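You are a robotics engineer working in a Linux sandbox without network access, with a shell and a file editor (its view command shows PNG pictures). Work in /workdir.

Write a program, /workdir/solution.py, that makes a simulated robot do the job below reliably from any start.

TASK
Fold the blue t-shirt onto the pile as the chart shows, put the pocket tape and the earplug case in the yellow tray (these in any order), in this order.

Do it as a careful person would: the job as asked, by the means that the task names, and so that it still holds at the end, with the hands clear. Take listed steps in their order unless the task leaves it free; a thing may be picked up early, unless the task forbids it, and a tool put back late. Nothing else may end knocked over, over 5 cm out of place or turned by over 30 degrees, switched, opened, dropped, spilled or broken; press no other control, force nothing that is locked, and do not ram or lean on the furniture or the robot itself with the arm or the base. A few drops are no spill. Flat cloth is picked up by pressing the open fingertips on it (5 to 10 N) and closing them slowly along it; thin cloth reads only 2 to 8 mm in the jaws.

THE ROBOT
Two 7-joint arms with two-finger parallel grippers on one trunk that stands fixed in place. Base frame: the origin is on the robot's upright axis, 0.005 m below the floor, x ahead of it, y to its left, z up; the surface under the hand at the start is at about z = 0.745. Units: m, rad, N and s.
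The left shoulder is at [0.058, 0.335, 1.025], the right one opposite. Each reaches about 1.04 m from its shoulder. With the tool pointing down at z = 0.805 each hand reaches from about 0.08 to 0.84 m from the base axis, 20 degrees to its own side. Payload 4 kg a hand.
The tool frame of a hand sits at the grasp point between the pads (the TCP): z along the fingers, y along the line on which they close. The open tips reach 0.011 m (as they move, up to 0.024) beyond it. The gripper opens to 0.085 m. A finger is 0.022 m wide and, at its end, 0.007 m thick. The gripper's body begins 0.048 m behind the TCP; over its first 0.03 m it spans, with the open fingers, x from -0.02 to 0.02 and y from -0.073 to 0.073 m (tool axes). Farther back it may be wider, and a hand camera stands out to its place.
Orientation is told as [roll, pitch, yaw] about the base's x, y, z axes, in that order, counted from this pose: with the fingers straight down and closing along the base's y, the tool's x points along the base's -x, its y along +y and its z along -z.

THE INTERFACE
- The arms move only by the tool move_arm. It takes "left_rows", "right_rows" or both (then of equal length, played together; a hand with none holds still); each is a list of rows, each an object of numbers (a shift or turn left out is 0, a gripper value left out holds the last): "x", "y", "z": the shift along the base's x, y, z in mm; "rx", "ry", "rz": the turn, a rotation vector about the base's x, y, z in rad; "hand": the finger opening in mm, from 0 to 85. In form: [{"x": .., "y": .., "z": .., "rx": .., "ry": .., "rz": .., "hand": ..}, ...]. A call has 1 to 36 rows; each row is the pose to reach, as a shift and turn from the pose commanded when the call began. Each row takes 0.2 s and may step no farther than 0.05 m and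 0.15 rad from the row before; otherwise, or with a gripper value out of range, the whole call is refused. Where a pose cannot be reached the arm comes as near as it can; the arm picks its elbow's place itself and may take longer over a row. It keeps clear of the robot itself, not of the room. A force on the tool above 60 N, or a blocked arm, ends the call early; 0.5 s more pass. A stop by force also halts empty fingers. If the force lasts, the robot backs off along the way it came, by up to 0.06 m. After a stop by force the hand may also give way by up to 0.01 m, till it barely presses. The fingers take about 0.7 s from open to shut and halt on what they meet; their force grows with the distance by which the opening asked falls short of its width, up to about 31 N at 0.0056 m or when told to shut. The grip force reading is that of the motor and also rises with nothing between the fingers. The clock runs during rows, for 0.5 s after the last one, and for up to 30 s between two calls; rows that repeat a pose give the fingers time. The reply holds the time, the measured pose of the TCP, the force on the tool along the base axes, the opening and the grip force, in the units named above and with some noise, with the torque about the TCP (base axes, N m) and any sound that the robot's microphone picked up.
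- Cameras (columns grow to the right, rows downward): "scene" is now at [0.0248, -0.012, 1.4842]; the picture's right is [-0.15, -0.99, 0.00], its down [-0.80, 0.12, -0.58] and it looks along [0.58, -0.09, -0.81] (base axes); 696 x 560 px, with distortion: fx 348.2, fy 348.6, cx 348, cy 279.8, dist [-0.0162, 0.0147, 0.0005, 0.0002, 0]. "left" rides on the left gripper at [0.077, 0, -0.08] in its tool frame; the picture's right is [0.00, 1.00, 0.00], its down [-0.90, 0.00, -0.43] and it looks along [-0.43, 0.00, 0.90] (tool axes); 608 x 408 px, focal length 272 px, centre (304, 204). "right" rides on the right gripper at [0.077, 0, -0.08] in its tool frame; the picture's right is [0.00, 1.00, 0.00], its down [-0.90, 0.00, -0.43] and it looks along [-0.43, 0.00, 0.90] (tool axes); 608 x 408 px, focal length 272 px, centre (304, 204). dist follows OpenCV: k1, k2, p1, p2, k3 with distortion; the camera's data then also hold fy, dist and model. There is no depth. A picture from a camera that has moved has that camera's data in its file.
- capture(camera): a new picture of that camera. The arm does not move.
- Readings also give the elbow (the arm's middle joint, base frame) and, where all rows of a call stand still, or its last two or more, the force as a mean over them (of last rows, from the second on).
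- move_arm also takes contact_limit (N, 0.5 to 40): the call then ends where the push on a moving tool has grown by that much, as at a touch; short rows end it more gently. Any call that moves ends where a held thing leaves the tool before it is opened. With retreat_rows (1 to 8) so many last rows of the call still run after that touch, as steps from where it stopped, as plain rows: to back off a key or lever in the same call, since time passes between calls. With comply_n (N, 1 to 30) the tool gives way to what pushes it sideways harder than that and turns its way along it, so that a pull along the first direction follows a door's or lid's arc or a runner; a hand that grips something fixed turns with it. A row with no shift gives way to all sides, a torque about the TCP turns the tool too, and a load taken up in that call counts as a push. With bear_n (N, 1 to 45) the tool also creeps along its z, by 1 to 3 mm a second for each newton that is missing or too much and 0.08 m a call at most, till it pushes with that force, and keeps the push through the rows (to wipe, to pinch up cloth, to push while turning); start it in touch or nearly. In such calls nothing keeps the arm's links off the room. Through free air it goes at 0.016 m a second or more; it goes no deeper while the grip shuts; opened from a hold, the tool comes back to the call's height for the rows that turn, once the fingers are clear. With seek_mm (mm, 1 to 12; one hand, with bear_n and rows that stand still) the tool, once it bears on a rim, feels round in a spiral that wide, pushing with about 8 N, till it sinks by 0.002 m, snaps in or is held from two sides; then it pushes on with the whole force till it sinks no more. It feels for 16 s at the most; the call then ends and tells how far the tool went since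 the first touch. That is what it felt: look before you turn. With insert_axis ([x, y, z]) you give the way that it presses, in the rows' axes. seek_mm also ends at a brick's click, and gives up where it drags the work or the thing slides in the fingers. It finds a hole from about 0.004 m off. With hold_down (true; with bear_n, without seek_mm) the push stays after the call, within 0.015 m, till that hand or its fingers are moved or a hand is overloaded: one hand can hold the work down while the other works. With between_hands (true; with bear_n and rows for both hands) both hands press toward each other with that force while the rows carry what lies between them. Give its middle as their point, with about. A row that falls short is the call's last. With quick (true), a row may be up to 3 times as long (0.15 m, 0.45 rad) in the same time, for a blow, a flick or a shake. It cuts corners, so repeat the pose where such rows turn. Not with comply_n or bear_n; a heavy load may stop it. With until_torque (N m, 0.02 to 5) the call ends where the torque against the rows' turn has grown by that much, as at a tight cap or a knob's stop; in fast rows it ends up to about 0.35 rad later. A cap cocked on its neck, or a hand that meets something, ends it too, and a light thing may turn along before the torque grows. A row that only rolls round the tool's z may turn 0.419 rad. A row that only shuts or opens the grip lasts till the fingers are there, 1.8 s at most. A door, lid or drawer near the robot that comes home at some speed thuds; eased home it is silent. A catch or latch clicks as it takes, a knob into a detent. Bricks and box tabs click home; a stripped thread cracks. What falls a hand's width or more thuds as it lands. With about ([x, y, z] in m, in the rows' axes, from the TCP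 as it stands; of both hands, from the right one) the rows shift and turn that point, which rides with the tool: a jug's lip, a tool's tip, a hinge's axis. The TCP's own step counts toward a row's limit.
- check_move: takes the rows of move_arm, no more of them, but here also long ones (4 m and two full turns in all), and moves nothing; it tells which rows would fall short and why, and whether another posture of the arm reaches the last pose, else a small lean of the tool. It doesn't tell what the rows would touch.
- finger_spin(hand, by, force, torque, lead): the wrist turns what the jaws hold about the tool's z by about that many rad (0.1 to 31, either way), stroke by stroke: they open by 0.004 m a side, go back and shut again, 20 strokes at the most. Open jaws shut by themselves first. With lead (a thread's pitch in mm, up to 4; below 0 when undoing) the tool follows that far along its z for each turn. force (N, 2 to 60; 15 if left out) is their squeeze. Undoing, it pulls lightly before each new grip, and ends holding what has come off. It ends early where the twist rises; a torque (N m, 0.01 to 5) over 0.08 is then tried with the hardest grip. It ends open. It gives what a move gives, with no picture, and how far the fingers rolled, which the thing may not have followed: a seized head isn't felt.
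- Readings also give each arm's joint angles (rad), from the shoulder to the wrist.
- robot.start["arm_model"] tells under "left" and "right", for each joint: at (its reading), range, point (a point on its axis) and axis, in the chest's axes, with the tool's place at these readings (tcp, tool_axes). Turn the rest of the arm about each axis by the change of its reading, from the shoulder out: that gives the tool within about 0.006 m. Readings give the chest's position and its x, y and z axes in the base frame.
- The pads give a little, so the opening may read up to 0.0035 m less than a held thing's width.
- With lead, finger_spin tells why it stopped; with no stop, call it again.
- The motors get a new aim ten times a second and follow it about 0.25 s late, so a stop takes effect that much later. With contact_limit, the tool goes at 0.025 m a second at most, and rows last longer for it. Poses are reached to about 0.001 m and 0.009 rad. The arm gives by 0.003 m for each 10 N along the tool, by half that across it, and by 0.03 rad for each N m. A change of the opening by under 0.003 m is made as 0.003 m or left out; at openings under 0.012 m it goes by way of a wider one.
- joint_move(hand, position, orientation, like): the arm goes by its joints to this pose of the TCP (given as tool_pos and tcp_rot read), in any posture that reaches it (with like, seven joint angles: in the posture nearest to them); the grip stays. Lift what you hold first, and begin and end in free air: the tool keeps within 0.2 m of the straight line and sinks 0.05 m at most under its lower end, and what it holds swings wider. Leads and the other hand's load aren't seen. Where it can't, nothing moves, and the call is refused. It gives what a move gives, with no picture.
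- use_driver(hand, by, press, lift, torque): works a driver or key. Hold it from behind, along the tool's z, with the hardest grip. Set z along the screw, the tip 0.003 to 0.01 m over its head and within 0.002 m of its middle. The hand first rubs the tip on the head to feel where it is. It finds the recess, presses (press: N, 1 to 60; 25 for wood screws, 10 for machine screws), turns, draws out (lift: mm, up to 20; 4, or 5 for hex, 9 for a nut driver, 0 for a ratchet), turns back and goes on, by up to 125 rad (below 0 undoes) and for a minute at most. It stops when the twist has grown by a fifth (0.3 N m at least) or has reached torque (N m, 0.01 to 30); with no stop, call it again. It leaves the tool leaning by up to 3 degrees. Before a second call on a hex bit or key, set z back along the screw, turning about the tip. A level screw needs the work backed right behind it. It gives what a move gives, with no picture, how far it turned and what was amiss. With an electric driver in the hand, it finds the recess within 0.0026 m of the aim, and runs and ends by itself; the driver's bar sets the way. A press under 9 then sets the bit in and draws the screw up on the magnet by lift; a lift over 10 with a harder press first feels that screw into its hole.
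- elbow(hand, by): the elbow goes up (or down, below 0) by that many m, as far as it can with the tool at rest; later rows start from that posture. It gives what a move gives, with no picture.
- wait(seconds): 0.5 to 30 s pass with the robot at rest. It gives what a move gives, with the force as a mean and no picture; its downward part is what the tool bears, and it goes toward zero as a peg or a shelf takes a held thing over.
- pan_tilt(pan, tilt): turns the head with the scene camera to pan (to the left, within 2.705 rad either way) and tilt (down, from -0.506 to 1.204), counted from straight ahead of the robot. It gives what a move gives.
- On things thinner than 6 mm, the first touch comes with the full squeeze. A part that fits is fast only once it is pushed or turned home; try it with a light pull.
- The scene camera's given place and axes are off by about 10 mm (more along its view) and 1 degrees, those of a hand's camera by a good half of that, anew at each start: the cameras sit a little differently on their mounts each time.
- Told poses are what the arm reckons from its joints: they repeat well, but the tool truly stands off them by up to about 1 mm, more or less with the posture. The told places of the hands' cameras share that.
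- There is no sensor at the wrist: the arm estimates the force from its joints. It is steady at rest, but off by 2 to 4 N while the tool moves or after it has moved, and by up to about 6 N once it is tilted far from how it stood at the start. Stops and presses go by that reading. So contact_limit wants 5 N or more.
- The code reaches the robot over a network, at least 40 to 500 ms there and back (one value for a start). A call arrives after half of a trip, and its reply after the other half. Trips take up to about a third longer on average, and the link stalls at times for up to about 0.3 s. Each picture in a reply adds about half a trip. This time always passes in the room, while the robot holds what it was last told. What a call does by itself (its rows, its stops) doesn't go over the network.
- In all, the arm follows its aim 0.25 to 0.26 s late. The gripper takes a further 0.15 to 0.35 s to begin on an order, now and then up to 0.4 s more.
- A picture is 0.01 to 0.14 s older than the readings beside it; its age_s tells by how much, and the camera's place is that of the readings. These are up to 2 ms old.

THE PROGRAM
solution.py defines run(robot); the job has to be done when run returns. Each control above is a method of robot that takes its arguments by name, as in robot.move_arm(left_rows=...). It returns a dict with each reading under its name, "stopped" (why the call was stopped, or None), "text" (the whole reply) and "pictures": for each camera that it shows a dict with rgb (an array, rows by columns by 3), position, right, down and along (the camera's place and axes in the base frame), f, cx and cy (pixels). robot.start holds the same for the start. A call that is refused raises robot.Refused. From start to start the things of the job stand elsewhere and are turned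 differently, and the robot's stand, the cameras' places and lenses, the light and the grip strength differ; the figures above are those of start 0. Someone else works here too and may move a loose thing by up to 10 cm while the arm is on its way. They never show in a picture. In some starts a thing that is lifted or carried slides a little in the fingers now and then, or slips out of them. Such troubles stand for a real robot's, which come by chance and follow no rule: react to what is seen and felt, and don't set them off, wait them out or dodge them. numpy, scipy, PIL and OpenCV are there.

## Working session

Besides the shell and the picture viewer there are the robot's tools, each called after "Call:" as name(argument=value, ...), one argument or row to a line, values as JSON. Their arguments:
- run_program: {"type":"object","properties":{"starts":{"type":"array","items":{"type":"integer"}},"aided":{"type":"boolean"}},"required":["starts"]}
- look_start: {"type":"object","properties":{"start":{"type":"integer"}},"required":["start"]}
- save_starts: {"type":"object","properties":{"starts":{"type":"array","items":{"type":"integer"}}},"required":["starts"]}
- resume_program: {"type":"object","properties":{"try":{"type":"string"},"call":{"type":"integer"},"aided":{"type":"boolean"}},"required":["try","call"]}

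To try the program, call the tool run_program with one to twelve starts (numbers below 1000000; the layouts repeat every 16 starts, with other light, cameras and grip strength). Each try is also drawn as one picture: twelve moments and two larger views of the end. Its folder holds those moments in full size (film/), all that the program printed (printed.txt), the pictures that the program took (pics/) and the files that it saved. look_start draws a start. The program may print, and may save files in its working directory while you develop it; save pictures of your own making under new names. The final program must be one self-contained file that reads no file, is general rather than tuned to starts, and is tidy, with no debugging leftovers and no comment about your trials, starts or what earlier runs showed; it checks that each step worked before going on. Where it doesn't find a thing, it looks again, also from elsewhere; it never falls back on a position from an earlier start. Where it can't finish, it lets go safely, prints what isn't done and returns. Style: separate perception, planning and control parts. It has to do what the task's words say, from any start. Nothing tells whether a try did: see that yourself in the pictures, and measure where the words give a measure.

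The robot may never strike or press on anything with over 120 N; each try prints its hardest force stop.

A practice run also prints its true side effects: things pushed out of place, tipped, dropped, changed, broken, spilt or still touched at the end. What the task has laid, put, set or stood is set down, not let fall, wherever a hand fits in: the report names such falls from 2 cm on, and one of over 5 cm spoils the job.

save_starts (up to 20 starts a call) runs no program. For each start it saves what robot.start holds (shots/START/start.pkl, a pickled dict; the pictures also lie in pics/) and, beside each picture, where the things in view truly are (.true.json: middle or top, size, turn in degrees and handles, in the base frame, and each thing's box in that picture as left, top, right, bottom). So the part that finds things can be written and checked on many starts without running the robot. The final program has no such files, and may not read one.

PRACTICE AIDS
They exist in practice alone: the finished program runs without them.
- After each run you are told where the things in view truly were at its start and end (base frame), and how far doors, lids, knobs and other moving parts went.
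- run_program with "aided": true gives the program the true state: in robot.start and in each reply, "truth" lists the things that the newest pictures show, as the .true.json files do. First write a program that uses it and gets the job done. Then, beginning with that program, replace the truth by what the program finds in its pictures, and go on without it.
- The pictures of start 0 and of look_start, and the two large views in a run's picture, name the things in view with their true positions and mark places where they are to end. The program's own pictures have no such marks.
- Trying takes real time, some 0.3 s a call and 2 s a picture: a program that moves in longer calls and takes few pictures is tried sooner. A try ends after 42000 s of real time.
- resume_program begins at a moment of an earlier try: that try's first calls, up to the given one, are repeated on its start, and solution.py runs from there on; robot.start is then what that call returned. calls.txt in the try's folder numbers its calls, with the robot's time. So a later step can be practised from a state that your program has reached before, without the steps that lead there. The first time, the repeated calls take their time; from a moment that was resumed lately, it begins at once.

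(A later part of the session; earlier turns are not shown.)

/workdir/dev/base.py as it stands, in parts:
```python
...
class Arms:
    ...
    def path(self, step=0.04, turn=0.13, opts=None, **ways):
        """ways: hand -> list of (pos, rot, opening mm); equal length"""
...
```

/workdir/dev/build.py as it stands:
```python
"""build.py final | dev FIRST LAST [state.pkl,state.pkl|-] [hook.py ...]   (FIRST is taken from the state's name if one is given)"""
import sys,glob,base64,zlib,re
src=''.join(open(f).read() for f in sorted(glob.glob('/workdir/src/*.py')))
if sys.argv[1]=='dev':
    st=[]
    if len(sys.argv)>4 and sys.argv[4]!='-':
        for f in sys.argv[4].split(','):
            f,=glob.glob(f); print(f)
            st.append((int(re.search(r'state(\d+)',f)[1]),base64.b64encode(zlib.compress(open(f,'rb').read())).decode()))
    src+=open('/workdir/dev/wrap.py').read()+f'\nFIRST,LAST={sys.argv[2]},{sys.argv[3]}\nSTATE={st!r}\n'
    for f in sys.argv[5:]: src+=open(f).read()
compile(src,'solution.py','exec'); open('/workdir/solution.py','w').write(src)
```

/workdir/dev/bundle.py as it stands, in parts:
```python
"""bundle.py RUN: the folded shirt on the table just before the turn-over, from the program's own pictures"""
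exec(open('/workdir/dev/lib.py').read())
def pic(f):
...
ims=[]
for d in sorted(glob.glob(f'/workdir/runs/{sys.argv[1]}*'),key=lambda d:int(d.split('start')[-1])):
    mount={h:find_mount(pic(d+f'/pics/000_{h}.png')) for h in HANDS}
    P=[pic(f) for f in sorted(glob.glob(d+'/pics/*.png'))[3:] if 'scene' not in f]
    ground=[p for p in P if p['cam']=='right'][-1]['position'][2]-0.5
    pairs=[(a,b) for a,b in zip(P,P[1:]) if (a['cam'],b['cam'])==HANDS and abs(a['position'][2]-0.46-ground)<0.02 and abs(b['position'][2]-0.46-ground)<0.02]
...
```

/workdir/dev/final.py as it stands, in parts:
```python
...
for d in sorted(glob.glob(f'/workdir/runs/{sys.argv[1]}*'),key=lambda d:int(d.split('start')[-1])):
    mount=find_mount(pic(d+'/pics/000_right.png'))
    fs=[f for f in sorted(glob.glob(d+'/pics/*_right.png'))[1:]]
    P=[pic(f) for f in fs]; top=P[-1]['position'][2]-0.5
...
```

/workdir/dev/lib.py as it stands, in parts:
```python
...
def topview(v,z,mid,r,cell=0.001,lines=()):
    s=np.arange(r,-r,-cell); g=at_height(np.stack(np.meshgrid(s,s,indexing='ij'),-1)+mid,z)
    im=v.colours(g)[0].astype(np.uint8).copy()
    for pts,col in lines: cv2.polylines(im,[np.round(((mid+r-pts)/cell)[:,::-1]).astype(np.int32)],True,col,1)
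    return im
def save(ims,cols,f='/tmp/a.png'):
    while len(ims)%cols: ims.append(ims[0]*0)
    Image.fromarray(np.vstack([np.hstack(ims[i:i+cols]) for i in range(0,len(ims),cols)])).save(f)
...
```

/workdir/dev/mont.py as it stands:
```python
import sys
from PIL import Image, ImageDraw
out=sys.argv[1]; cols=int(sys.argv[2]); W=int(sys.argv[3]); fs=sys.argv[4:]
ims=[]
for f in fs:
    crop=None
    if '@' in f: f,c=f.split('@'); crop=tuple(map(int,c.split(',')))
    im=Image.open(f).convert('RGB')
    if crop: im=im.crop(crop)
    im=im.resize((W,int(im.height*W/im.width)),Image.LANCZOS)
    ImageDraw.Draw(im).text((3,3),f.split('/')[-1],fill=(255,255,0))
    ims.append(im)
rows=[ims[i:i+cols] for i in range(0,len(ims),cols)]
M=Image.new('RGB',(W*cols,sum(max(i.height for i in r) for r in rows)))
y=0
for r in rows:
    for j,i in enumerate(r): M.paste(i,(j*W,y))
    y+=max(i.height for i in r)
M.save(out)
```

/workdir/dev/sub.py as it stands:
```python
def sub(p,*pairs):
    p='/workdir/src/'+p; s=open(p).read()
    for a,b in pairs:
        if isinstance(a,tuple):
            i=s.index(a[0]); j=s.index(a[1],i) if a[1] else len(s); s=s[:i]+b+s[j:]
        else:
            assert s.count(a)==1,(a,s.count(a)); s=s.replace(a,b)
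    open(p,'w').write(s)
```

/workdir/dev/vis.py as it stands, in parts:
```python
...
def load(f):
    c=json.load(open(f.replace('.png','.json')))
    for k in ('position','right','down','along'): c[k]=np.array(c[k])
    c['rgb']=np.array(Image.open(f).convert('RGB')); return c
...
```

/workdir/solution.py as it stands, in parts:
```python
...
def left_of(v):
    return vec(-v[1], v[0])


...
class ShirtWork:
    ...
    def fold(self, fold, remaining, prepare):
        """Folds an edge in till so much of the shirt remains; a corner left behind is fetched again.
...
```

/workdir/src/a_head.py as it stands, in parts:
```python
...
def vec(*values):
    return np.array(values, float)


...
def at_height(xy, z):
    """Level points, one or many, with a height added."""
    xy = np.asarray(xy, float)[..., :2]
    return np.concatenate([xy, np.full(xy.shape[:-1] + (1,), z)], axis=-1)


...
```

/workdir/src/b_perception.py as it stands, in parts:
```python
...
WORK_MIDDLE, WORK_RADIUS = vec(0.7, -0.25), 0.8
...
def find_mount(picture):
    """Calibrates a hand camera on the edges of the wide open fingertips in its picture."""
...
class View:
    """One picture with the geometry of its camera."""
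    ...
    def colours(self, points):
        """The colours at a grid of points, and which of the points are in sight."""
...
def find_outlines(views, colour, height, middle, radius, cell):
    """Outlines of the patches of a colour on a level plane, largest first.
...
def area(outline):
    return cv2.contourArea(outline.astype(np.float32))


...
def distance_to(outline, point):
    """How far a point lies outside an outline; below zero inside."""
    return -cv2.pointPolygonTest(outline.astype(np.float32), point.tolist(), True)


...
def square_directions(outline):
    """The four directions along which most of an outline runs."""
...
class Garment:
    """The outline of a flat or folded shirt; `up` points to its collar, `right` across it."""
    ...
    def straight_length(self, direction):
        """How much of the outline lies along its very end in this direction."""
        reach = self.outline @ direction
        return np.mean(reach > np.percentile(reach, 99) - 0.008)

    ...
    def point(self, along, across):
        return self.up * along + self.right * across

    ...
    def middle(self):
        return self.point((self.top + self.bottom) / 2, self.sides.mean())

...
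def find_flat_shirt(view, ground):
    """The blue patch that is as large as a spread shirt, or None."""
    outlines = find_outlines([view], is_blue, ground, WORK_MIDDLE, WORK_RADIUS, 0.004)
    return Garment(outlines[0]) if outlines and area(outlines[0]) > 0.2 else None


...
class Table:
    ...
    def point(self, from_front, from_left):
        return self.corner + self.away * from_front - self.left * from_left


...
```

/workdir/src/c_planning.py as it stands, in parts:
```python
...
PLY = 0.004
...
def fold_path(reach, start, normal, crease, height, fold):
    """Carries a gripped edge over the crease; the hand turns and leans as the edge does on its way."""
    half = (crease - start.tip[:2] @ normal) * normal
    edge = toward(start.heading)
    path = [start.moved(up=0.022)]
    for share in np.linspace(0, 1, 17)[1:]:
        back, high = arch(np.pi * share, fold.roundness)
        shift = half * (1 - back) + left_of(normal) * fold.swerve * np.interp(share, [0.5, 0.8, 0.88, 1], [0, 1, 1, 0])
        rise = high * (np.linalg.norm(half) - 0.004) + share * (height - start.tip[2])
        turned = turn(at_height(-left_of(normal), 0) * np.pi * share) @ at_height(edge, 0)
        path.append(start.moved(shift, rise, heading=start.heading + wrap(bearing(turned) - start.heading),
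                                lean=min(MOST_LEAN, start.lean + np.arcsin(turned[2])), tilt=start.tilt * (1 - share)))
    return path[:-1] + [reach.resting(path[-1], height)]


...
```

```bash
cd /workdir; python3 dev/bundle.py 069; cp /tmp/a.png /tmp/b.png; python3 dev/final.py 069; cat > dev/ends.py <<'E'
"""ends.py RUN: the stack at the end, turned upright and enlarged"""
exec(open('/workdir/dev/lib.py').read())
def pic(f):
    p=json.load(open(f[:-4]+'.json')); p['rgb']=np.array(Image.open(f).convert('RGB')); return p
ims=[]
for d in sorted(glob.glob(f'/workdir/runs/{sys.argv[1]}*'),key=lambda d:int(d.split('start')[-1])):
    p=pic(sorted(glob.glob(d+'/pics/*_right.png'))[-1]); top=p['position'][2]-0.5+0.038
    v=View(p,find_mount(pic(d+'/pics/000_right.png'))); mid=vec(*p['position'][:2])+vec(0.05,0)
    g=Garment(min([o for o in find_outlines([v],is_blue,top+2*PLY,mid,0.35,0.0015) if area(o)>0.02],key=lambda o:distance_to(o,mid)),vec(1,0))
    al,ac=np.meshgrid(0.205-np.arange(0,0.41,0.0009),np.arange(-0.17,0.17,0.0009),indexing='ij')
    im=v.colours(at_height(g.middle()+g.point(al[...,None],ac[...,None]),top+0.012))[0]
    im=np.clip((im-15)*170/np.median(im[150:,100:280,2]),0,255).astype(np.uint8).copy()
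    cv2.putText(im,d.split('start')[-1],(3,15),0,0.5,(255,0,0)); ims.append(im)
save(ims,4)
E
python3 dev/ends.py 069
```

```text
23 mid [0.532 0.027] dir -1.3 L 0.387 W 0.282 neck 1 [[-188, -136], [-184, 138], [166, -124], [161, 120]]
24 mid [ 0.555 -0.008] dir -2.7 L 0.388 W 0.277 neck -3 [[-193, -137], [-186, 134], [169, -123], [164, 115]]
25 mid [0.52  0.044] dir -0.6 L 0.377 W 0.279 neck -4 [[-186, -138], [-180, 135], [160, -128], [156, 123]]
26 mid [0.554 0.012] dir -1.4 L 0.385 W 0.275 neck -1 [[-188, -138], [-186, 132], [165, -129], [156, 121]]
28 mid [0.527 0.056] dir 3.1 L 0.381 W 0.279 neck -6 [[-180, -141], [-185, 135], [164, -128], [156, 115]]
29 mid [ 0.549 -0.001] dir -5.5 L 0.384 W 0.277 neck -2 [[-185, -139], [-185, 137], [168, -125], [157, 115]]
30 mid [0.49  0.092] dir 6.8 L 0.386 W 0.280 neck 5 [[-192, -138], [-185, 132], [165, -125], [159, 125]]
31 mid [0.5  0.06] dir 1.3 L 0.381 W 0.280 neck -4 [[-189, -138], [-186, 137], [163, -128], [162, 117]]
32 mid [0.527 0.058] dir 4.2 L 0.382 W 0.280 neck 4 [[-189, -141], [-182, 133], [162, -123], [157, 123]]
33 mid [0.522 0.058] dir 4.2 L 0.384 W 0.277 neck 1 [[-181, -137], [-190, 129], [167, -123], [151, 122]]
34 mid [0.527 0.059] dir 3.4 L 0.379 W 0.279 neck -10 [[-182, -137], [-181, 133], [165, -131], [150, 124]]
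43 mid [0.496 0.077] dir 4.1 L 0.385 W 0.280 neck -5 [[-183, -141], [-189, 135], [165, -129], [155, 124]]
069_start123 pile 0.351 0.269 stack 0.366 0.289 end 0.366 0.288 grow [ 7  3 -5 14] print [15 -4] home 13 mm 1 deg 
069_start124 pile 0.351 0.268 stack 0.359 0.281 end 0.360 0.281 grow [ 0  3 14  1] print [11 14] home 8 mm 6 deg 
069_start125 pile 0.351 0.270 stack 0.354 0.282 end 0.354 0.282 grow [ 8 -6 -2  5] print [20 -1] home 15 mm 0 deg 
069_start126 pile 0.351 0.269 stack 0.357 0.276 end 0.359 0.277 grow [ 6 -1 -2 -1] print [16  3] home 8 mm -0 deg 
069_start128 pile 0.352 0.270 stack 0.355 0.280 end 0.355 0.281 grow [ 2  0  6 -1] print [15 10] home 5 mm 4 deg 
069_start129 pile 0.352 0.270 stack 0.361 0.285 end 0.362 0.284 grow [2 1 3 8] print [11  7] home 6 mm 2 deg 
069_start130 pile 0.351 0.271 stack 0.359 0.278 end 0.359 0.278 grow [-1  5  0  1] print [8 3] home 6 mm 2 deg 
069_start131 pile 0.351 0.270 stack 0.360 0.288 end 0.358 0.288 grow [-2  6 10  3] print [8 8] home 9 mm 3 deg 
069_start132 pile 0.353 0.272 stack 0.360 0.279 end 0.360 0.279 grow [ 4 -2 -3  1] print [13  1] home 4 mm 2 deg 
069_start133 pile 0.352 0.270 stack 0.362 0.283 end 0.363 0.283 grow [ 9 -3  7  3] print [18 12] home 14 mm 4 deg 
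069_start134 pile 0.355 0.272 stack 0.364 0.281 end 0.362 0.282 grow [-2 10  2  1] print [ 8 16] home 5 mm 3 deg 
069_start143 pile 0.351 0.269 stack 0.356 0.287 end 0.354 0.287 grow [1 0 4 5] print [12 11] home 9 mm 1 deg 
```

View /tmp/a.png

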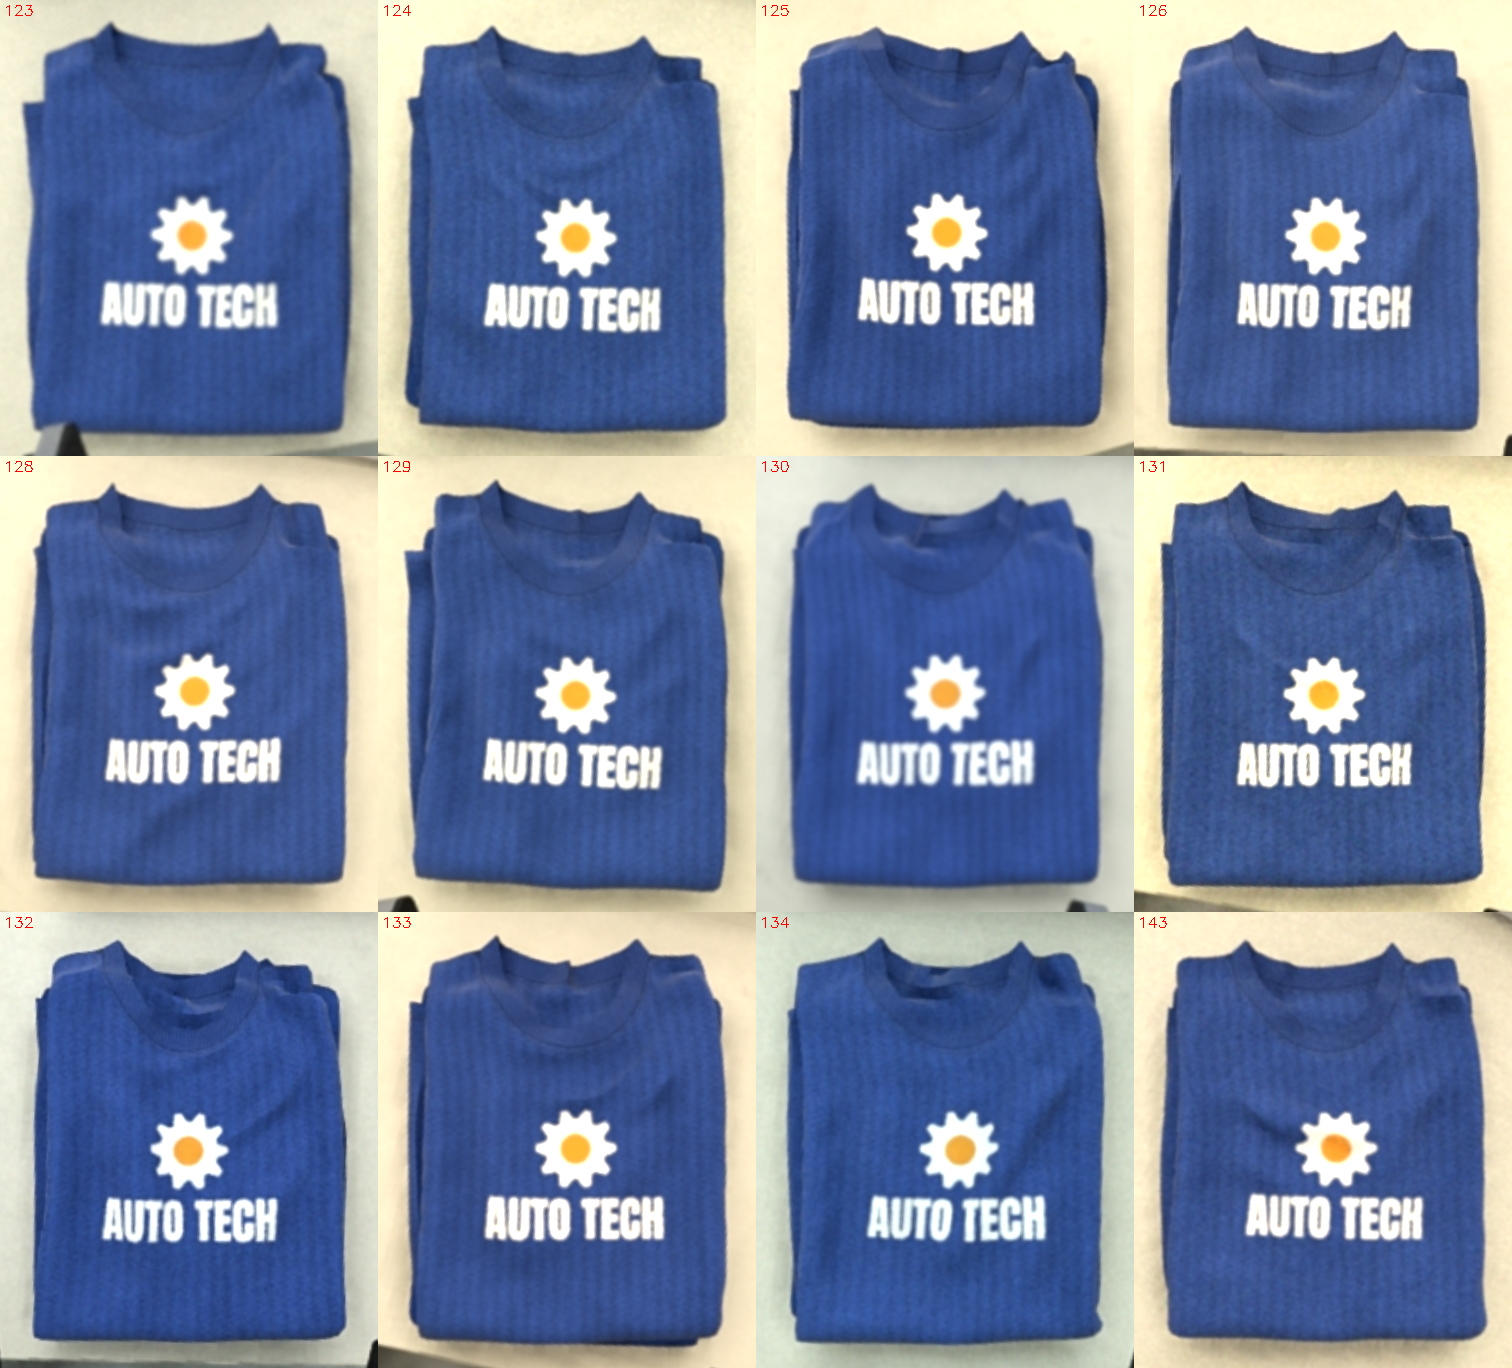

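```bash
cd /workdir; cat dev/bundle.py; cmp solution.py old/solution_069.py && echo same
```

```text
"""bundle.py RUN: the folded shirt on the table just before the turn-over, from the program's own pictures"""
exec(open('/workdir/dev/lib.py').read())
def pic(f):
    p=json.load(open(f[:-4]+'.json')); p['rgb']=np.array(Image.open(f).convert('RGB')); p['cam']=f[:-4].split('_')[-1]; p['n']=int(f.split('/')[-1][:3]); return p
ims=[]
for d in sorted(glob.glob(f'/workdir/runs/{sys.argv[1]}*'),key=lambda d:int(d.split('start')[-1])):
    mount={h:find_mount(pic(d+f'/pics/000_{h}.png')) for h in HANDS}
    P=[pic(f) for f in sorted(glob.glob(d+'/pics/*.png'))[3:] if 'scene' not in f]
    ground=[p for p in P if p['cam']=='right'][-1]['position'][2]-0.5
    pairs=[(a,b) for a,b in zip(P,P[1:]) if (a['cam'],b['cam'])==HANDS and abs(a['position'][2]-0.46-ground)<0.02 and abs(b['position'][2]-0.46-ground)<0.02]
    vs=[View(p,mount[p['cam']]) for p in pairs[-1]]; mid=np.mean([p['position'][:2] for p in pairs[-1]],0)+vec(0.02,0)
    o=min([o for o in find_outlines(vs,is_blue,ground+4*PLY*0.7,mid,0.6,0.002) if area(o)>0.02],key=lambda o:distance_to(o,mid))
    g=Garment(o,vec(0,1))
    c=[(farthest(o,g.point(a,b))-g.middle())@np.column_stack([g.up,g.right])*1e3 for a,b in ((-1,-1),(-1,1),(0.7,-1),(0.7,1))]
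    print(d[-2:],'mid',g.middle(),'dir %.1f L %.3f W %.3f neck %.0f'%(np.degrees(bearing(g.up))-90,g.length,g.width,(g.neck()-g.sides.mean())*1e3),np.round(c).astype(int).tolist())
    box=np.array([g.point(a,b) for a,b in ((g.bottom,g.sides[0]),(g.top,g.sides[0]),(g.top,g.sides[1]),(g.bottom,g.sides[1]))])
    v=vs[0]; v.rgb=np.clip((v.rgb-15)*1.8,0,255); im=topview(v,ground+0.011,g.middle(),0.23,0.001,[(box,(255,0,0))]); cv2.putText(im,d[-2:],(3,14),0,0.5,(0,0,0)); ims.append(im)
save(ims,4)
same
```

View /tmp/b.png

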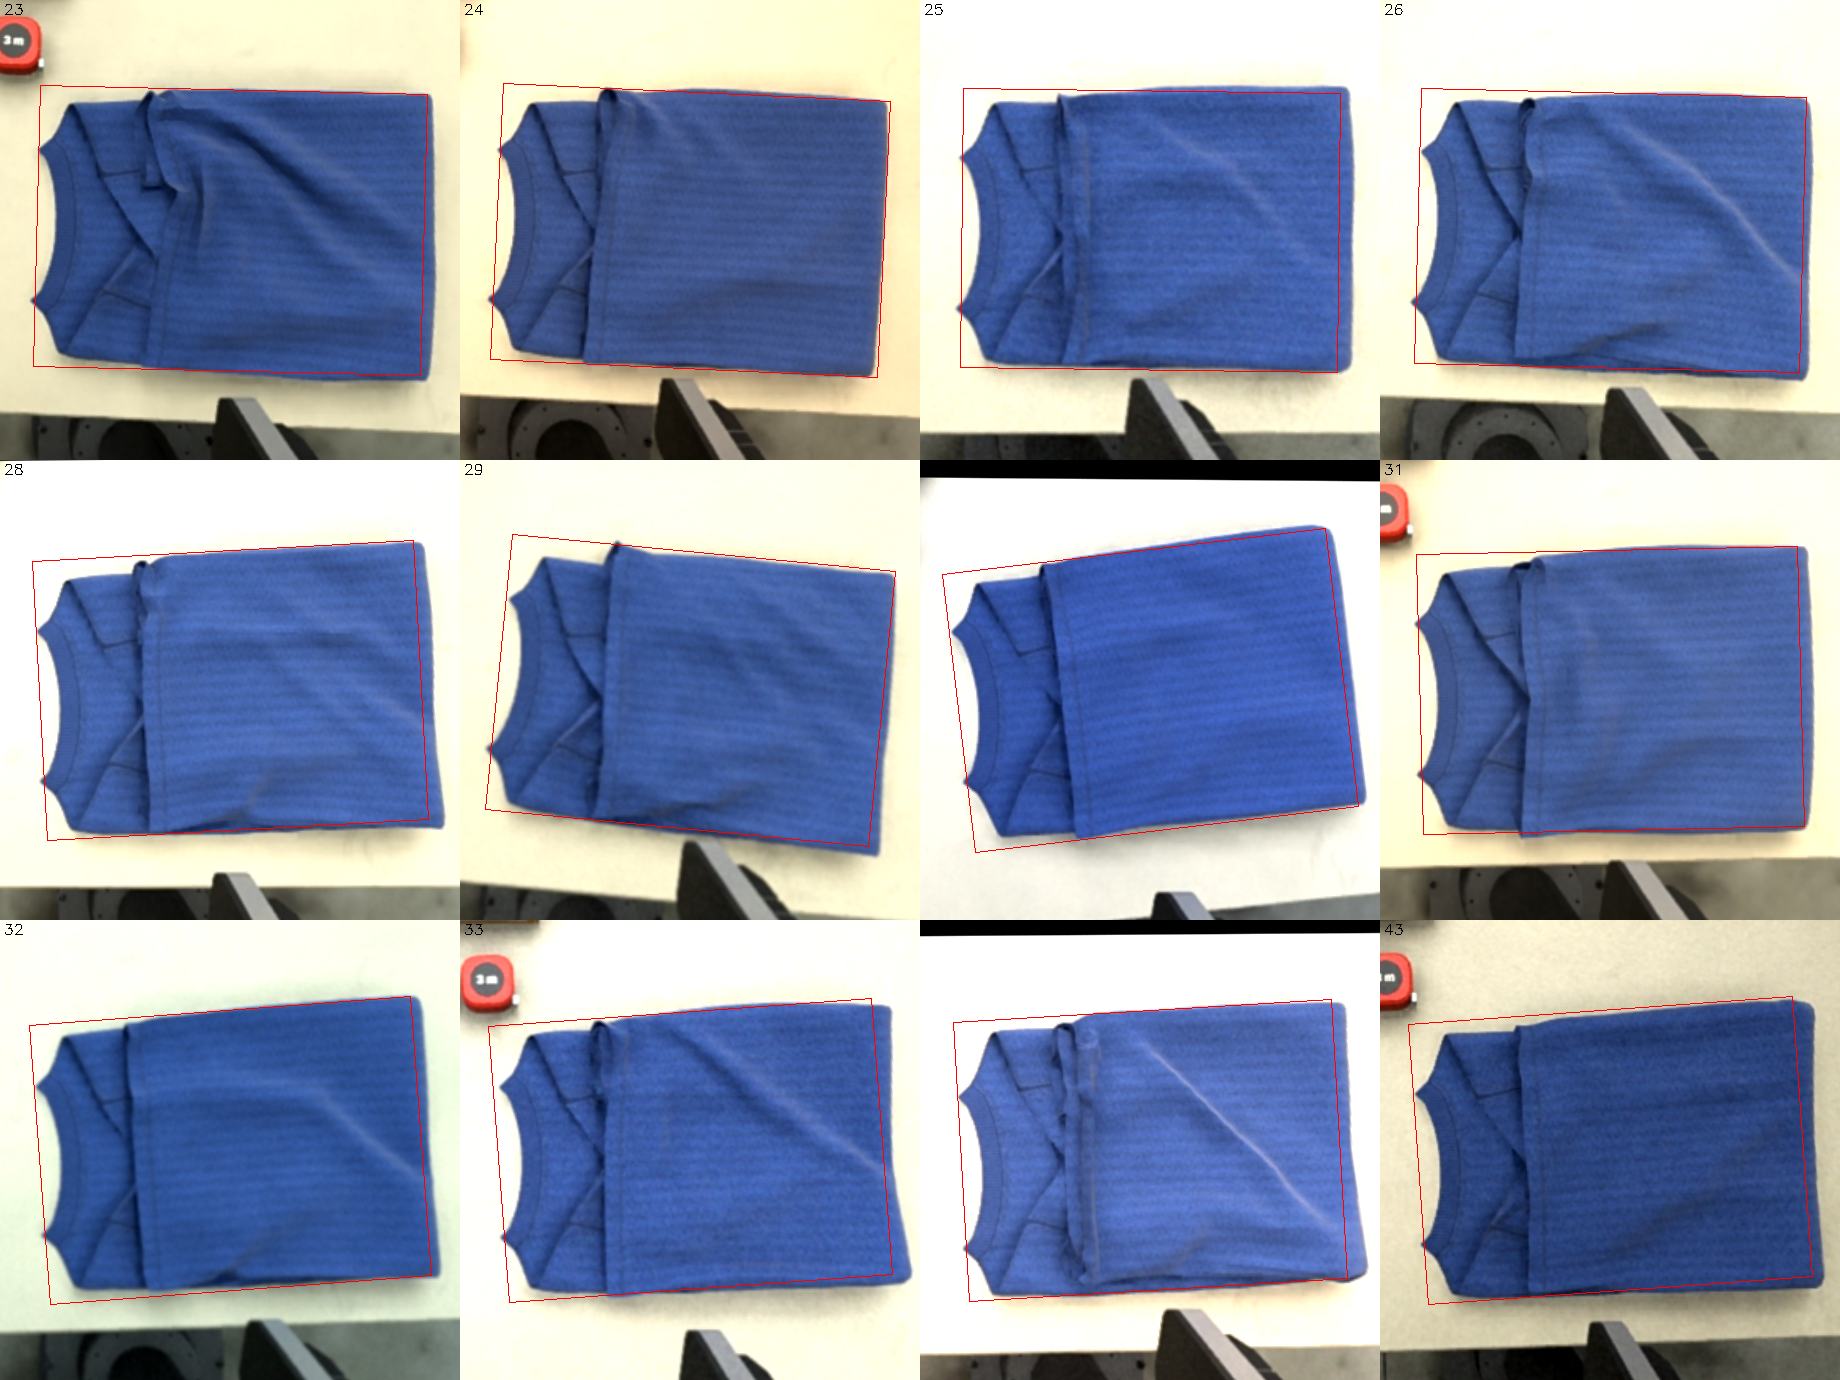

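```bash
cd /workdir && cat > /tmp/e.py <<'E'
import sys; sys.path.insert(0,'/workdir/dev')
from sub import sub
sub('c_planning.py',('''        shift = half * (1 - back) + left_of(normal) * fold.swerve * np.interp(share, [0.5, 0.8, 0.88, 1], [0, 1, 1, 0])
''','''        aside = fold.swerve * np.interp(share, [0.5, 0.8, 0.88, 1], [0, 0.86, 0.86, -0.14])
        shift = half * (1 - back) + left_of(normal) * aside
'''))
E
python3 /tmp/e.py && python3 dev/build.py final && cp -r src old/src_v15 && cp solution.py old/solution_070.py && awk 'length>121' solution.py; python3 -c "import solution"; diff old/solution_069.py solution.py
```

```text
699c699,700
<         shift = half * (1 - back) + left_of(normal) * fold.swerve * np.interp(share, [0.5, 0.8, 0.88, 1], [0, 1, 1, 0])
---
>         aside = fold.swerve * np.interp(share, [0.5, 0.8, 0.88, 1], [0, 0.86, 0.86, -0.14])
>         shift = half * (1 - back) + left_of(normal) * aside
```

Call:
run_program(
  starts=[135,136,137,138,139,140,141,142,144,145,146,159],
)

```text
start 135: the program ran to its end; ended at 612 s after 301 calls; force stops 0; side effects: none; picture: runs/070_start135/film.png
truly, at the start (base frame, m): blue t-shirt middle [0.683, -0.25, 0.735], its own corners (two of the hem, then the upper outer ends) [[0.912, -0.63, 0.735], [0.415, -0.604, 0.735], [0.331, -0.049, 0.735], [1.054, -0.087, 0.734]], the middle of its top edge [0.699, 0.063, 0.735], 100% lying open; pocket tape middle [0.365, 0.161, 0.746], turned 124.0 degrees; yellow tray top [0.51, 0.185, 0.737], turned -93.0 degrees; earplug case middle [0.355, 0.285, 0.743], turned 135.0 degrees; yellow tray middle [0.51, 0.185, 0.748], turned -93.0 degrees
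truly, at the end (base frame, m): blue t-shirt middle [0.461, -0.831, 0.783], its own corners (two of the hem, then the upper outer ends) [[0.594, -0.761, 0.78], [0.596, -0.855, 0.78], [0.483, -0.76, 0.789], [0.539, -0.895, 0.782]], the middle of its top edge [0.637, -0.809, 0.774], 28% lying open; pocket tape middle [0.478, 0.187, 0.75], turned -92.0 degrees; yellow tray top [0.511, 0.185, 0.737], turned -93.0 degrees; earplug case middle [0.549, 0.185, 0.747], turned -3.0 degrees; folded t-shirt middle [0.486, -0.823, 0.763], turned -84.0 degrees

start 136: the program ran to its end; ended at 675 s after 266 calls; force stops 0; side effects: none; picture: runs/070_start136/film.png
truly, at the start (base frame, m): blue t-shirt middle [0.668, -0.274, 0.741], its own corners (two of the hem, then the upper outer ends) [[0.882, -0.663, 0.74], [0.387, -0.618, 0.74], [0.324, -0.06, 0.74], [1.045, -0.126, 0.74]], the middle of its top edge [0.696, 0.037, 0.74], 100% lying open; pocket tape middle [0.405, 0.045, 0.751], turned -56.0 degrees; yellow tray top [0.512, 0.166, 0.742], turned -95.0 degrees; earplug case middle [0.422, 0.3, 0.748], turned -6.0 degrees; yellow tray middle [0.512, 0.166, 0.753], turned -95.0 degrees
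truly, at the end (base frame, m): blue t-shirt middle [0.486, -0.819, 0.789], its own corners (two of the hem, then the upper outer ends) [[0.619, -0.781, 0.787], [0.577, -0.914, 0.793], [0.523, -0.747, 0.798], [0.544, -0.901, 0.79]], the middle of its top edge [0.658, -0.805, 0.784], 27% lying open; pocket tape middle [0.479, 0.17, 0.755], turned -6.0 degrees; yellow tray top [0.512, 0.166, 0.742], turned -95.0 degrees; earplug case middle [0.545, 0.163, 0.752], turned -6.0 degrees; folded t-shirt middle [0.507, -0.817, 0.768], turned -88.0 degrees; folded t-shirt middle [0.523, -0.814, 0.747], turned -90.0 degrees

start 137: the program ran to its end; ended at 24 s after 8 calls; force stops 0; side effects: none; picture: runs/070_start137/film.png
truly, at the start (base frame, m): blue t-shirt middle [0.7, -0.165, 0.747], its own corners (two of the hem, then the upper outer ends) [[0.971, -0.516, 0.747], [0.474, -0.547, 0.747], [0.328, -0.005, 0.746], [1.051, 0.039, 0.746]], the middle of its top edge [0.681, 0.148, 0.747], 100% lying open; pocket tape middle [0.357, 0.099, 0.758], turned -52.0 degrees; yellow tray top [0.48, 0.247, 0.749], turned -87.0 degrees; earplug case middle [0.383, 0.372, 0.755], turned -9.0 degrees; yellow tray middle [0.48, 0.247, 0.76], turned -87.0 degrees
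truly, at the end (base frame, m): blue t-shirt middle [0.7, -0.165, 0.747], its own corners (two of the hem, then the upper outer ends) [[0.971, -0.516, 0.747], [0.474, -0.547, 0.747], [0.328, -0.005, 0.746], [1.051, 0.039, 0.746]], the middle of its top edge [0.681, 0.148, 0.747], 100% lying open; pocket tape middle [0.357, 0.099, 0.758], turned -52.0 degrees; yellow tray top [0.48, 0.247, 0.749], turned -87.0 degrees; earplug case middle [0.383, 0.372, 0.755], turned -9.0 degrees; folded t-shirt middle [0.573, -0.744, 0.774], turned -91.0 degrees; folded t-shirt middle [0.59, -0.758, 0.754], turned -94.0 degrees; yellow tray middle [0.48, 0.247, 0.76], turned -87.0 degrees
Not done: folding the shirt and filling the tray: the shirt does not lie with its collar to the left.

start 138: the program ran to its end; ended at 497 s after 248 calls; force stops 0; side effects: none; picture: runs/070_start138/film.png
truly, at the start (base frame, m): blue t-shirt middle [0.769, -0.189, 0.742], its own corners (two of the hem, then the upper outer ends) [[1.022, -0.554, 0.742], [0.524, -0.559, 0.742], [0.406, -0.011, 0.741], [1.13, -0.003, 0.741]], the middle of its top edge [0.766, 0.124, 0.742], 100% lying open; pocket tape middle [0.483, 0.115, 0.753], turned -98.0 degrees; yellow tray top [0.57, 0.234, 0.744], turned -89.0 degrees; earplug case middle [0.405, 0.309, 0.75], turned -103.0 degrees; yellow tray middle [0.57, 0.234, 0.755], turned -89.0 degrees
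truly, at the end (base frame, m): blue t-shirt middle [0.596, -0.757, 0.79], its own corners (two of the hem, then the upper outer ends) [[0.74, -0.741, 0.788], [0.681, -0.829, 0.791], [0.656, -0.694, 0.793], [0.639, -0.853, 0.793]], the middle of its top edge [0.766, -0.792, 0.79], 28% lying open; pocket tape middle [0.541, 0.232, 0.757], turned 1.0 degrees; yellow tray top [0.571, 0.233, 0.744], turned -89.0 degrees; earplug case middle [0.607, 0.233, 0.754], turned -179.0 degrees; folded t-shirt middle [0.608, -0.753, 0.769], turned -102.0 degrees

start 139: the program ran to its end; ended at 563 s after 268 calls; force stops 0; side effects: none; picture: runs/070_start139/film.png
truly, at the start (base frame, m): blue t-shirt middle [0.726, -0.307, 0.74], its own corners (two of the hem, then the upper outer ends) [[0.956, -0.686, 0.739], [0.459, -0.662, 0.739], [0.373, -0.107, 0.739], [1.097, -0.143, 0.739]], the middle of its top edge [0.742, 0.006, 0.739], 100% lying open; pocket tape middle [0.385, 0.092, 0.751], turned -77.0 degrees; yellow tray top [0.552, 0.127, 0.742], turned -93.0 degrees; earplug case middle [0.43, 0.203, 0.748], turned 146.0 degrees; yellow tray middle [0.552, 0.127, 0.753], turned -93.0 degrees
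truly, at the end (base frame, m): blue t-shirt middle [0.51, -0.854, 0.788], its own corners (two of the hem, then the upper outer ends) [[0.654, -0.812, 0.785], [0.593, -0.952, 0.793], [0.541, -0.794, 0.803], [0.538, -0.924, 0.787]], the middle of its top edge [0.688, -0.88, 0.785], 28% lying open; pocket tape middle [0.52, 0.131, 0.755], turned -4.0 degrees; yellow tray top [0.552, 0.128, 0.742], turned -93.0 degrees; earplug case middle [0.586, 0.127, 0.752], turned -4.0 degrees

start 140: the program ran to its end; ended at 619 s after 268 calls; force stops 0; side effects: none; picture: runs/070_start140/film.png
truly, at the start (base frame, m): blue t-shirt middle [0.762, -0.294, 0.737], its own corners (two of the hem, then the upper outer ends) [[0.992, -0.673, 0.736], [0.495, -0.649, 0.736], [0.41, -0.094, 0.736], [1.133, -0.13, 0.736]], the middle of its top edge [0.778, 0.019, 0.736], 100% lying open; pocket tape middle [0.456, 0.038, 0.748], turned -86.0 degrees; yellow tray top [0.589, 0.14, 0.739], turned -93.0 degrees; earplug case middle [0.491, 0.26, 0.745], turned -162.0 degrees; yellow tray middle [0.589, 0.14, 0.75], turned -93.0 degrees
truly, at the end (base frame, m): blue t-shirt middle [0.55, -0.843, 0.785], its own corners (two of the hem, then the upper outer ends) [[0.683, -0.772, 0.781], [0.653, -0.932, 0.785], [0.572, -0.777, 0.794], [0.62, -0.906, 0.786]], the middle of its top edge [0.724, -0.825, 0.784], 29% lying open; pocket tape middle [0.554, 0.141, 0.752], turned -94.0 degrees; yellow tray top [0.587, 0.14, 0.739], turned -93.0 degrees; earplug case middle [0.619, 0.139, 0.749], turned 176.0 degrees

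start 141: the program ran to its end; ended at 552 s after 271 calls; force stops 0; side effects: none; picture: runs/070_start141/film.png
truly, at the start (base frame, m): blue t-shirt middle [0.714, -0.199, 0.746], its own corners (two of the hem, then the upper outer ends) [[0.962, -0.567, 0.746], [0.465, -0.566, 0.746], [0.352, -0.016, 0.745], [1.076, -0.017, 0.745]], the middle of its top edge [0.714, 0.114, 0.746], 100% lying open; pocket tape middle [0.372, 0.381, 0.757], turned -125.0 degrees; yellow tray top [0.519, 0.226, 0.748], turned -90.0 degrees; earplug case middle [0.449, 0.094, 0.754], turned 162.0 degrees; yellow tray middle [0.519, 0.226, 0.759], turned -90.0 degrees
truly, at the end (base frame, m): blue t-shirt middle [0.553, -0.765, 0.794], its own corners (two of the hem, then the upper outer ends) [[0.694, -0.744, 0.801], [0.616, -0.876, 0.796], [0.622, -0.707, 0.8], [0.592, -0.849, 0.793]], the middle of its top edge [0.725, -0.807, 0.785], 28% lying open; pocket tape middle [0.485, 0.227, 0.761], turned -180.0 degrees; yellow tray top [0.52, 0.227, 0.748], turned -90.0 degrees; earplug case middle [0.555, 0.228, 0.758], turned -180.0 degrees; folded t-shirt middle [0.568, -0.773, 0.773], turned -104.0 degrees; folded t-shirt middle [0.581, -0.778, 0.753], turned -106.0 degrees

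start 142: the program ran to its end; ended at 563 s after 263 calls; force stops 0; side effects: none; picture: runs/070_start142/film.png
truly, at the start (base frame, m): blue t-shirt middle [0.776, -0.238, 0.743], its own corners (two of the hem, then the upper outer ends) [[1.011, -0.614, 0.743], [0.513, -0.596, 0.743], [0.421, -0.042, 0.742], [1.144, -0.069, 0.742]], the middle of its top edge [0.787, 0.075, 0.743], 100% lying open; pocket tape middle [0.438, 0.088, 0.754], turned -77.0 degrees; yellow tray top [0.596, 0.194, 0.745], turned -92.0 degrees; earplug case middle [0.429, 0.166, 0.751], turned -120.0 degrees; yellow tray middle [0.596, 0.194, 0.756], turned -92.0 degrees
truly, at the end (base frame, m): blue t-shirt middle [0.557, -0.799, 0.791], its own corners (two of the hem, then the upper outer ends) [[0.687, -0.749, 0.788], [0.684, -0.831, 0.79], [0.586, -0.725, 0.802], [0.616, -0.872, 0.79]], the middle of its top edge [0.733, -0.769, 0.782], 28% lying open; pocket tape middle [0.565, 0.195, 0.758], turned -5.0 degrees; yellow tray top [0.597, 0.193, 0.745], turned -92.0 degrees; earplug case middle [0.633, 0.193, 0.755], turned 178.0 degrees; folded t-shirt middle [0.588, -0.797, 0.77], turned -88.0 degrees

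start 144: the program ran to its end; ended at 607 s after 260 calls; force stops 0; side effects: none; picture: runs/070_start144/film.png
truly, at the start (base frame, m): blue t-shirt middle [0.732, -0.195, 0.746], its own corners (two of the hem, then the upper outer ends) [[0.981, -0.563, 0.746], [0.484, -0.563, 0.746], [0.37, -0.013, 0.745], [1.094, -0.013, 0.745]], the middle of its top edge [0.732, 0.118, 0.746], 100% lying open; pocket tape middle [0.387, 0.184, 0.757], turned -173.0 degrees; yellow tray top [0.537, 0.229, 0.748], turned -90.0 degrees; earplug case middle [0.394, 0.355, 0.754], turned 70.0 degrees; yellow tray middle [0.537, 0.229, 0.759], turned -90.0 degrees
truly, at the end (base frame, m): blue t-shirt middle [0.556, -0.761, 0.794], its own corners (two of the hem, then the upper outer ends) [[0.679, -0.688, 0.792], [0.656, -0.845, 0.795], [0.588, -0.688, 0.803], [0.619, -0.824, 0.793]], the middle of its top edge [0.735, -0.728, 0.785], 29% lying open; pocket tape middle [0.502, 0.229, 0.761], turned -179.0 degrees; yellow tray top [0.537, 0.229, 0.748], turned -90.0 degrees; earplug case middle [0.572, 0.229, 0.758], turned 0.0 degrees; folded t-shirt middle [0.577, -0.751, 0.773], turned -84.0 degrees; folded t-shirt middle [0.594, -0.747, 0.753], turned -86.0 degrees

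start 145: the program ran to its end; ended at 549 s after 263 calls; force stops 0; side effects: none; picture: runs/070_start145/film.png
truly, at the start (base frame, m): blue t-shirt middle [0.723, -0.247, 0.743], its own corners (two of the hem, then the upper outer ends) [[0.937, -0.636, 0.743], [0.442, -0.59, 0.743], [0.379, -0.033, 0.743], [1.1, -0.099, 0.743]], the middle of its top edge [0.751, 0.065, 0.743], 100% lying open; pocket tape middle [0.423, 0.203, 0.754], turned -82.0 degrees; yellow tray top [0.567, 0.193, 0.745], turned -95.0 degrees; earplug case middle [0.41, 0.288, 0.751], turned -131.0 degrees; yellow tray middle [0.567, 0.193, 0.756], turned -95.0 degrees
truly, at the end (base frame, m): blue t-shirt middle [0.517, -0.767, 0.791], its own corners (two of the hem, then the upper outer ends) [[0.651, -0.738, 0.789], [0.601, -0.864, 0.791], [0.571, -0.706, 0.796], [0.568, -0.846, 0.792]], the middle of its top edge [0.688, -0.788, 0.782], 28% lying open; pocket tape middle [0.534, 0.199, 0.758], turned -9.0 degrees; yellow tray top [0.567, 0.195, 0.745], turned -95.0 degrees; earplug case middle [0.598, 0.193, 0.755], turned 175.0 degrees; folded t-shirt middle [0.529, -0.764, 0.771], turned -102.0 degrees; folded t-shirt middle [0.543, -0.777, 0.75], turned -104.0 degrees

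start 146: the program ran to its end; ended at 616 s after 279 calls; force stops 0; side effects: none; picture: runs/070_start146/film.png
truly, at the start (base frame, m): blue t-shirt middle [0.692, -0.173, 0.748], its own corners (two of the hem, then the upper outer ends) [[0.978, -0.513, 0.747], [0.483, -0.565, 0.747], [0.313, -0.03, 0.747], [1.033, 0.045, 0.747]], the middle of its top edge [0.659, 0.138, 0.747], 100% lying open; pocket tape middle [0.325, 0.132, 0.759], turned -55.0 degrees; yellow tray top [0.454, 0.229, 0.75], turned -84.0 degrees; earplug case middle [0.308, 0.324, 0.756], turned -105.0 degrees; yellow tray middle [0.454, 0.229, 0.761], turned -84.0 degrees
truly, at the end (base frame, m): blue t-shirt middle [0.57, -0.738, 0.796], its own corners (two of the hem, then the upper outer ends) [[0.676, -0.666, 0.805], [0.677, -0.793, 0.797], [0.588, -0.662, 0.806], [0.645, -0.799, 0.794]], the middle of its top edge [0.74, -0.709, 0.786], 28% lying open; pocket tape middle [0.423, 0.221, 0.763], turned 6.0 degrees; yellow tray top [0.454, 0.227, 0.75], turned -84.0 degrees; earplug case middle [0.491, 0.23, 0.76], turned -173.0 degrees; folded t-shirt middle [0.591, -0.731, 0.775], turned -80.0 degrees; folded t-shirt middle [0.607, -0.728, 0.755], turned -82.0 degrees; yellow tray middle [0.454, 0.227, 0.761], turned -84.0 degrees

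start 159: the program ran to its end; ended at 597 s after 265 calls; force stops 0; side effects: none; picture: runs/070_start159/film.png
truly, at the start (base frame, m): blue t-shirt middle [0.719, -0.238, 0.751], its own corners (two of the hem, then the upper outer ends) [[0.982, -0.596, 0.751], [0.485, -0.615, 0.751], [0.351, -0.07, 0.75], [1.074, -0.042, 0.75]], the middle of its top edge [0.707, 0.075, 0.751], 100% lying open; pocket tape middle [0.35, 0.121, 0.762], turned -78.0 degrees; yellow tray top [0.508, 0.179, 0.753], turned -88.0 degrees; earplug case middle [0.445, 0.286, 0.759], turned 16.0 degrees; yellow tray middle [0.508, 0.179, 0.764], turned -88.0 degrees
truly, at the end (base frame, m): blue t-shirt middle [0.612, -0.822, 0.801], its own corners (two of the hem, then the upper outer ends) [[0.683, -0.727, 0.798], [0.726, -0.851, 0.798], [0.605, -0.767, 0.803], [0.674, -0.853, 0.803]], the middle of its top edge [0.752, -0.733, 0.792], 27% lying open; pocket tape middle [0.477, 0.178, 0.766], turned 2.0 degrees; yellow tray top [0.509, 0.178, 0.753], turned -88.0 degrees; earplug case middle [0.543, 0.181, 0.763], turned 2.0 degrees
Not done: folding the shirt onto the pile: the shirt does not lie square on the pile.
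```

```bash
cd /workdir; cat > /tmp/t.py <<'E'
exec(open('/workdir/dev/lib.py').read())
def pic(f):
    p=json.load(open(f[:-4]+'.json')); p['rgb']=np.array(Image.open(f).convert('RGB')); return p
ims=[]
for r in ('070_start137','058_start121'):
    f=sorted(glob.glob(f'/workdir/runs/{r}/pics/*scene.png'))[1]; p=pic(f); v=View(p)
    g=find_flat_shirt(v,0.745); print(f,g.up,[(d.round(2),round(g.straight_length(d),3)) for d in square_directions(g.outline)],area(g.outline))
    ims+=[cv2.resize(p['rgb'],(800,640)),cv2.resize(topview(v,0.745,WORK_MIDDLE,0.8,0.002,[(g.outline,(255,0,0))]),(800,640))]
save(ims,2)
E
python3 /tmp/t.py; cp /tmp/a.png /tmp/c.png; ls runs/070_start159/pics/*.png | xargs -n1 basename | tr '\n' ' '; python3 dev/mont.py /tmp/b.png 5 400 $(ls runs/070_start159/pics/*.png | sed -n 23,57p)
```

```text
000_left.png 000_right.png 000_scene.png 005_scene.png 007_right.png 017_left.png 018_right.png 020_left.png 021_right.png 024_right.png 031_right.png 035_left.png 038_left.png 040_left.png 042_left.png 052_left.png 055_left.png 058_left.png 069_left.png 071_left.png 075_left.png 084_left.png 088_left.png 089_right.png 102_left.png 103_right.png 107_left.png 108_right.png 116_left.png 117_right.png 120_left.png 121_right.png 126_left.png 127_right.png 141_left.png 142_right.png 149_left.png 150_right.png 156_left.png 157_right.png 167_left.png 168_right.png 174_left.png 175_right.png 180_right.png 189_right.png 199_left.png 200_right.png 226_right.png 229_right.png 237_right.png 243_right.png 250_right.png 253_left.png 255_left.png 257_left.png 266_left.png 268_left.png 270_left.png 272_left.png 274_left.png 278_left.png 286_left.png 288_left.png 290_left.png 292_left.png 296_left.png 303_left.png 305_left.png 307_left.png Traceback (most recent call last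):
  File "/tmp/t.py", line 7, in <module>
    g=find_flat_shirt(v,0.745); print(f,g.up,[(d.round(2),round(g.straight_length(d),3)) for d in square_directions(g.outline)],area(g.outline))
                                        ^^^^
AttributeError: 'NoneType' object has no attribute 'up'
```

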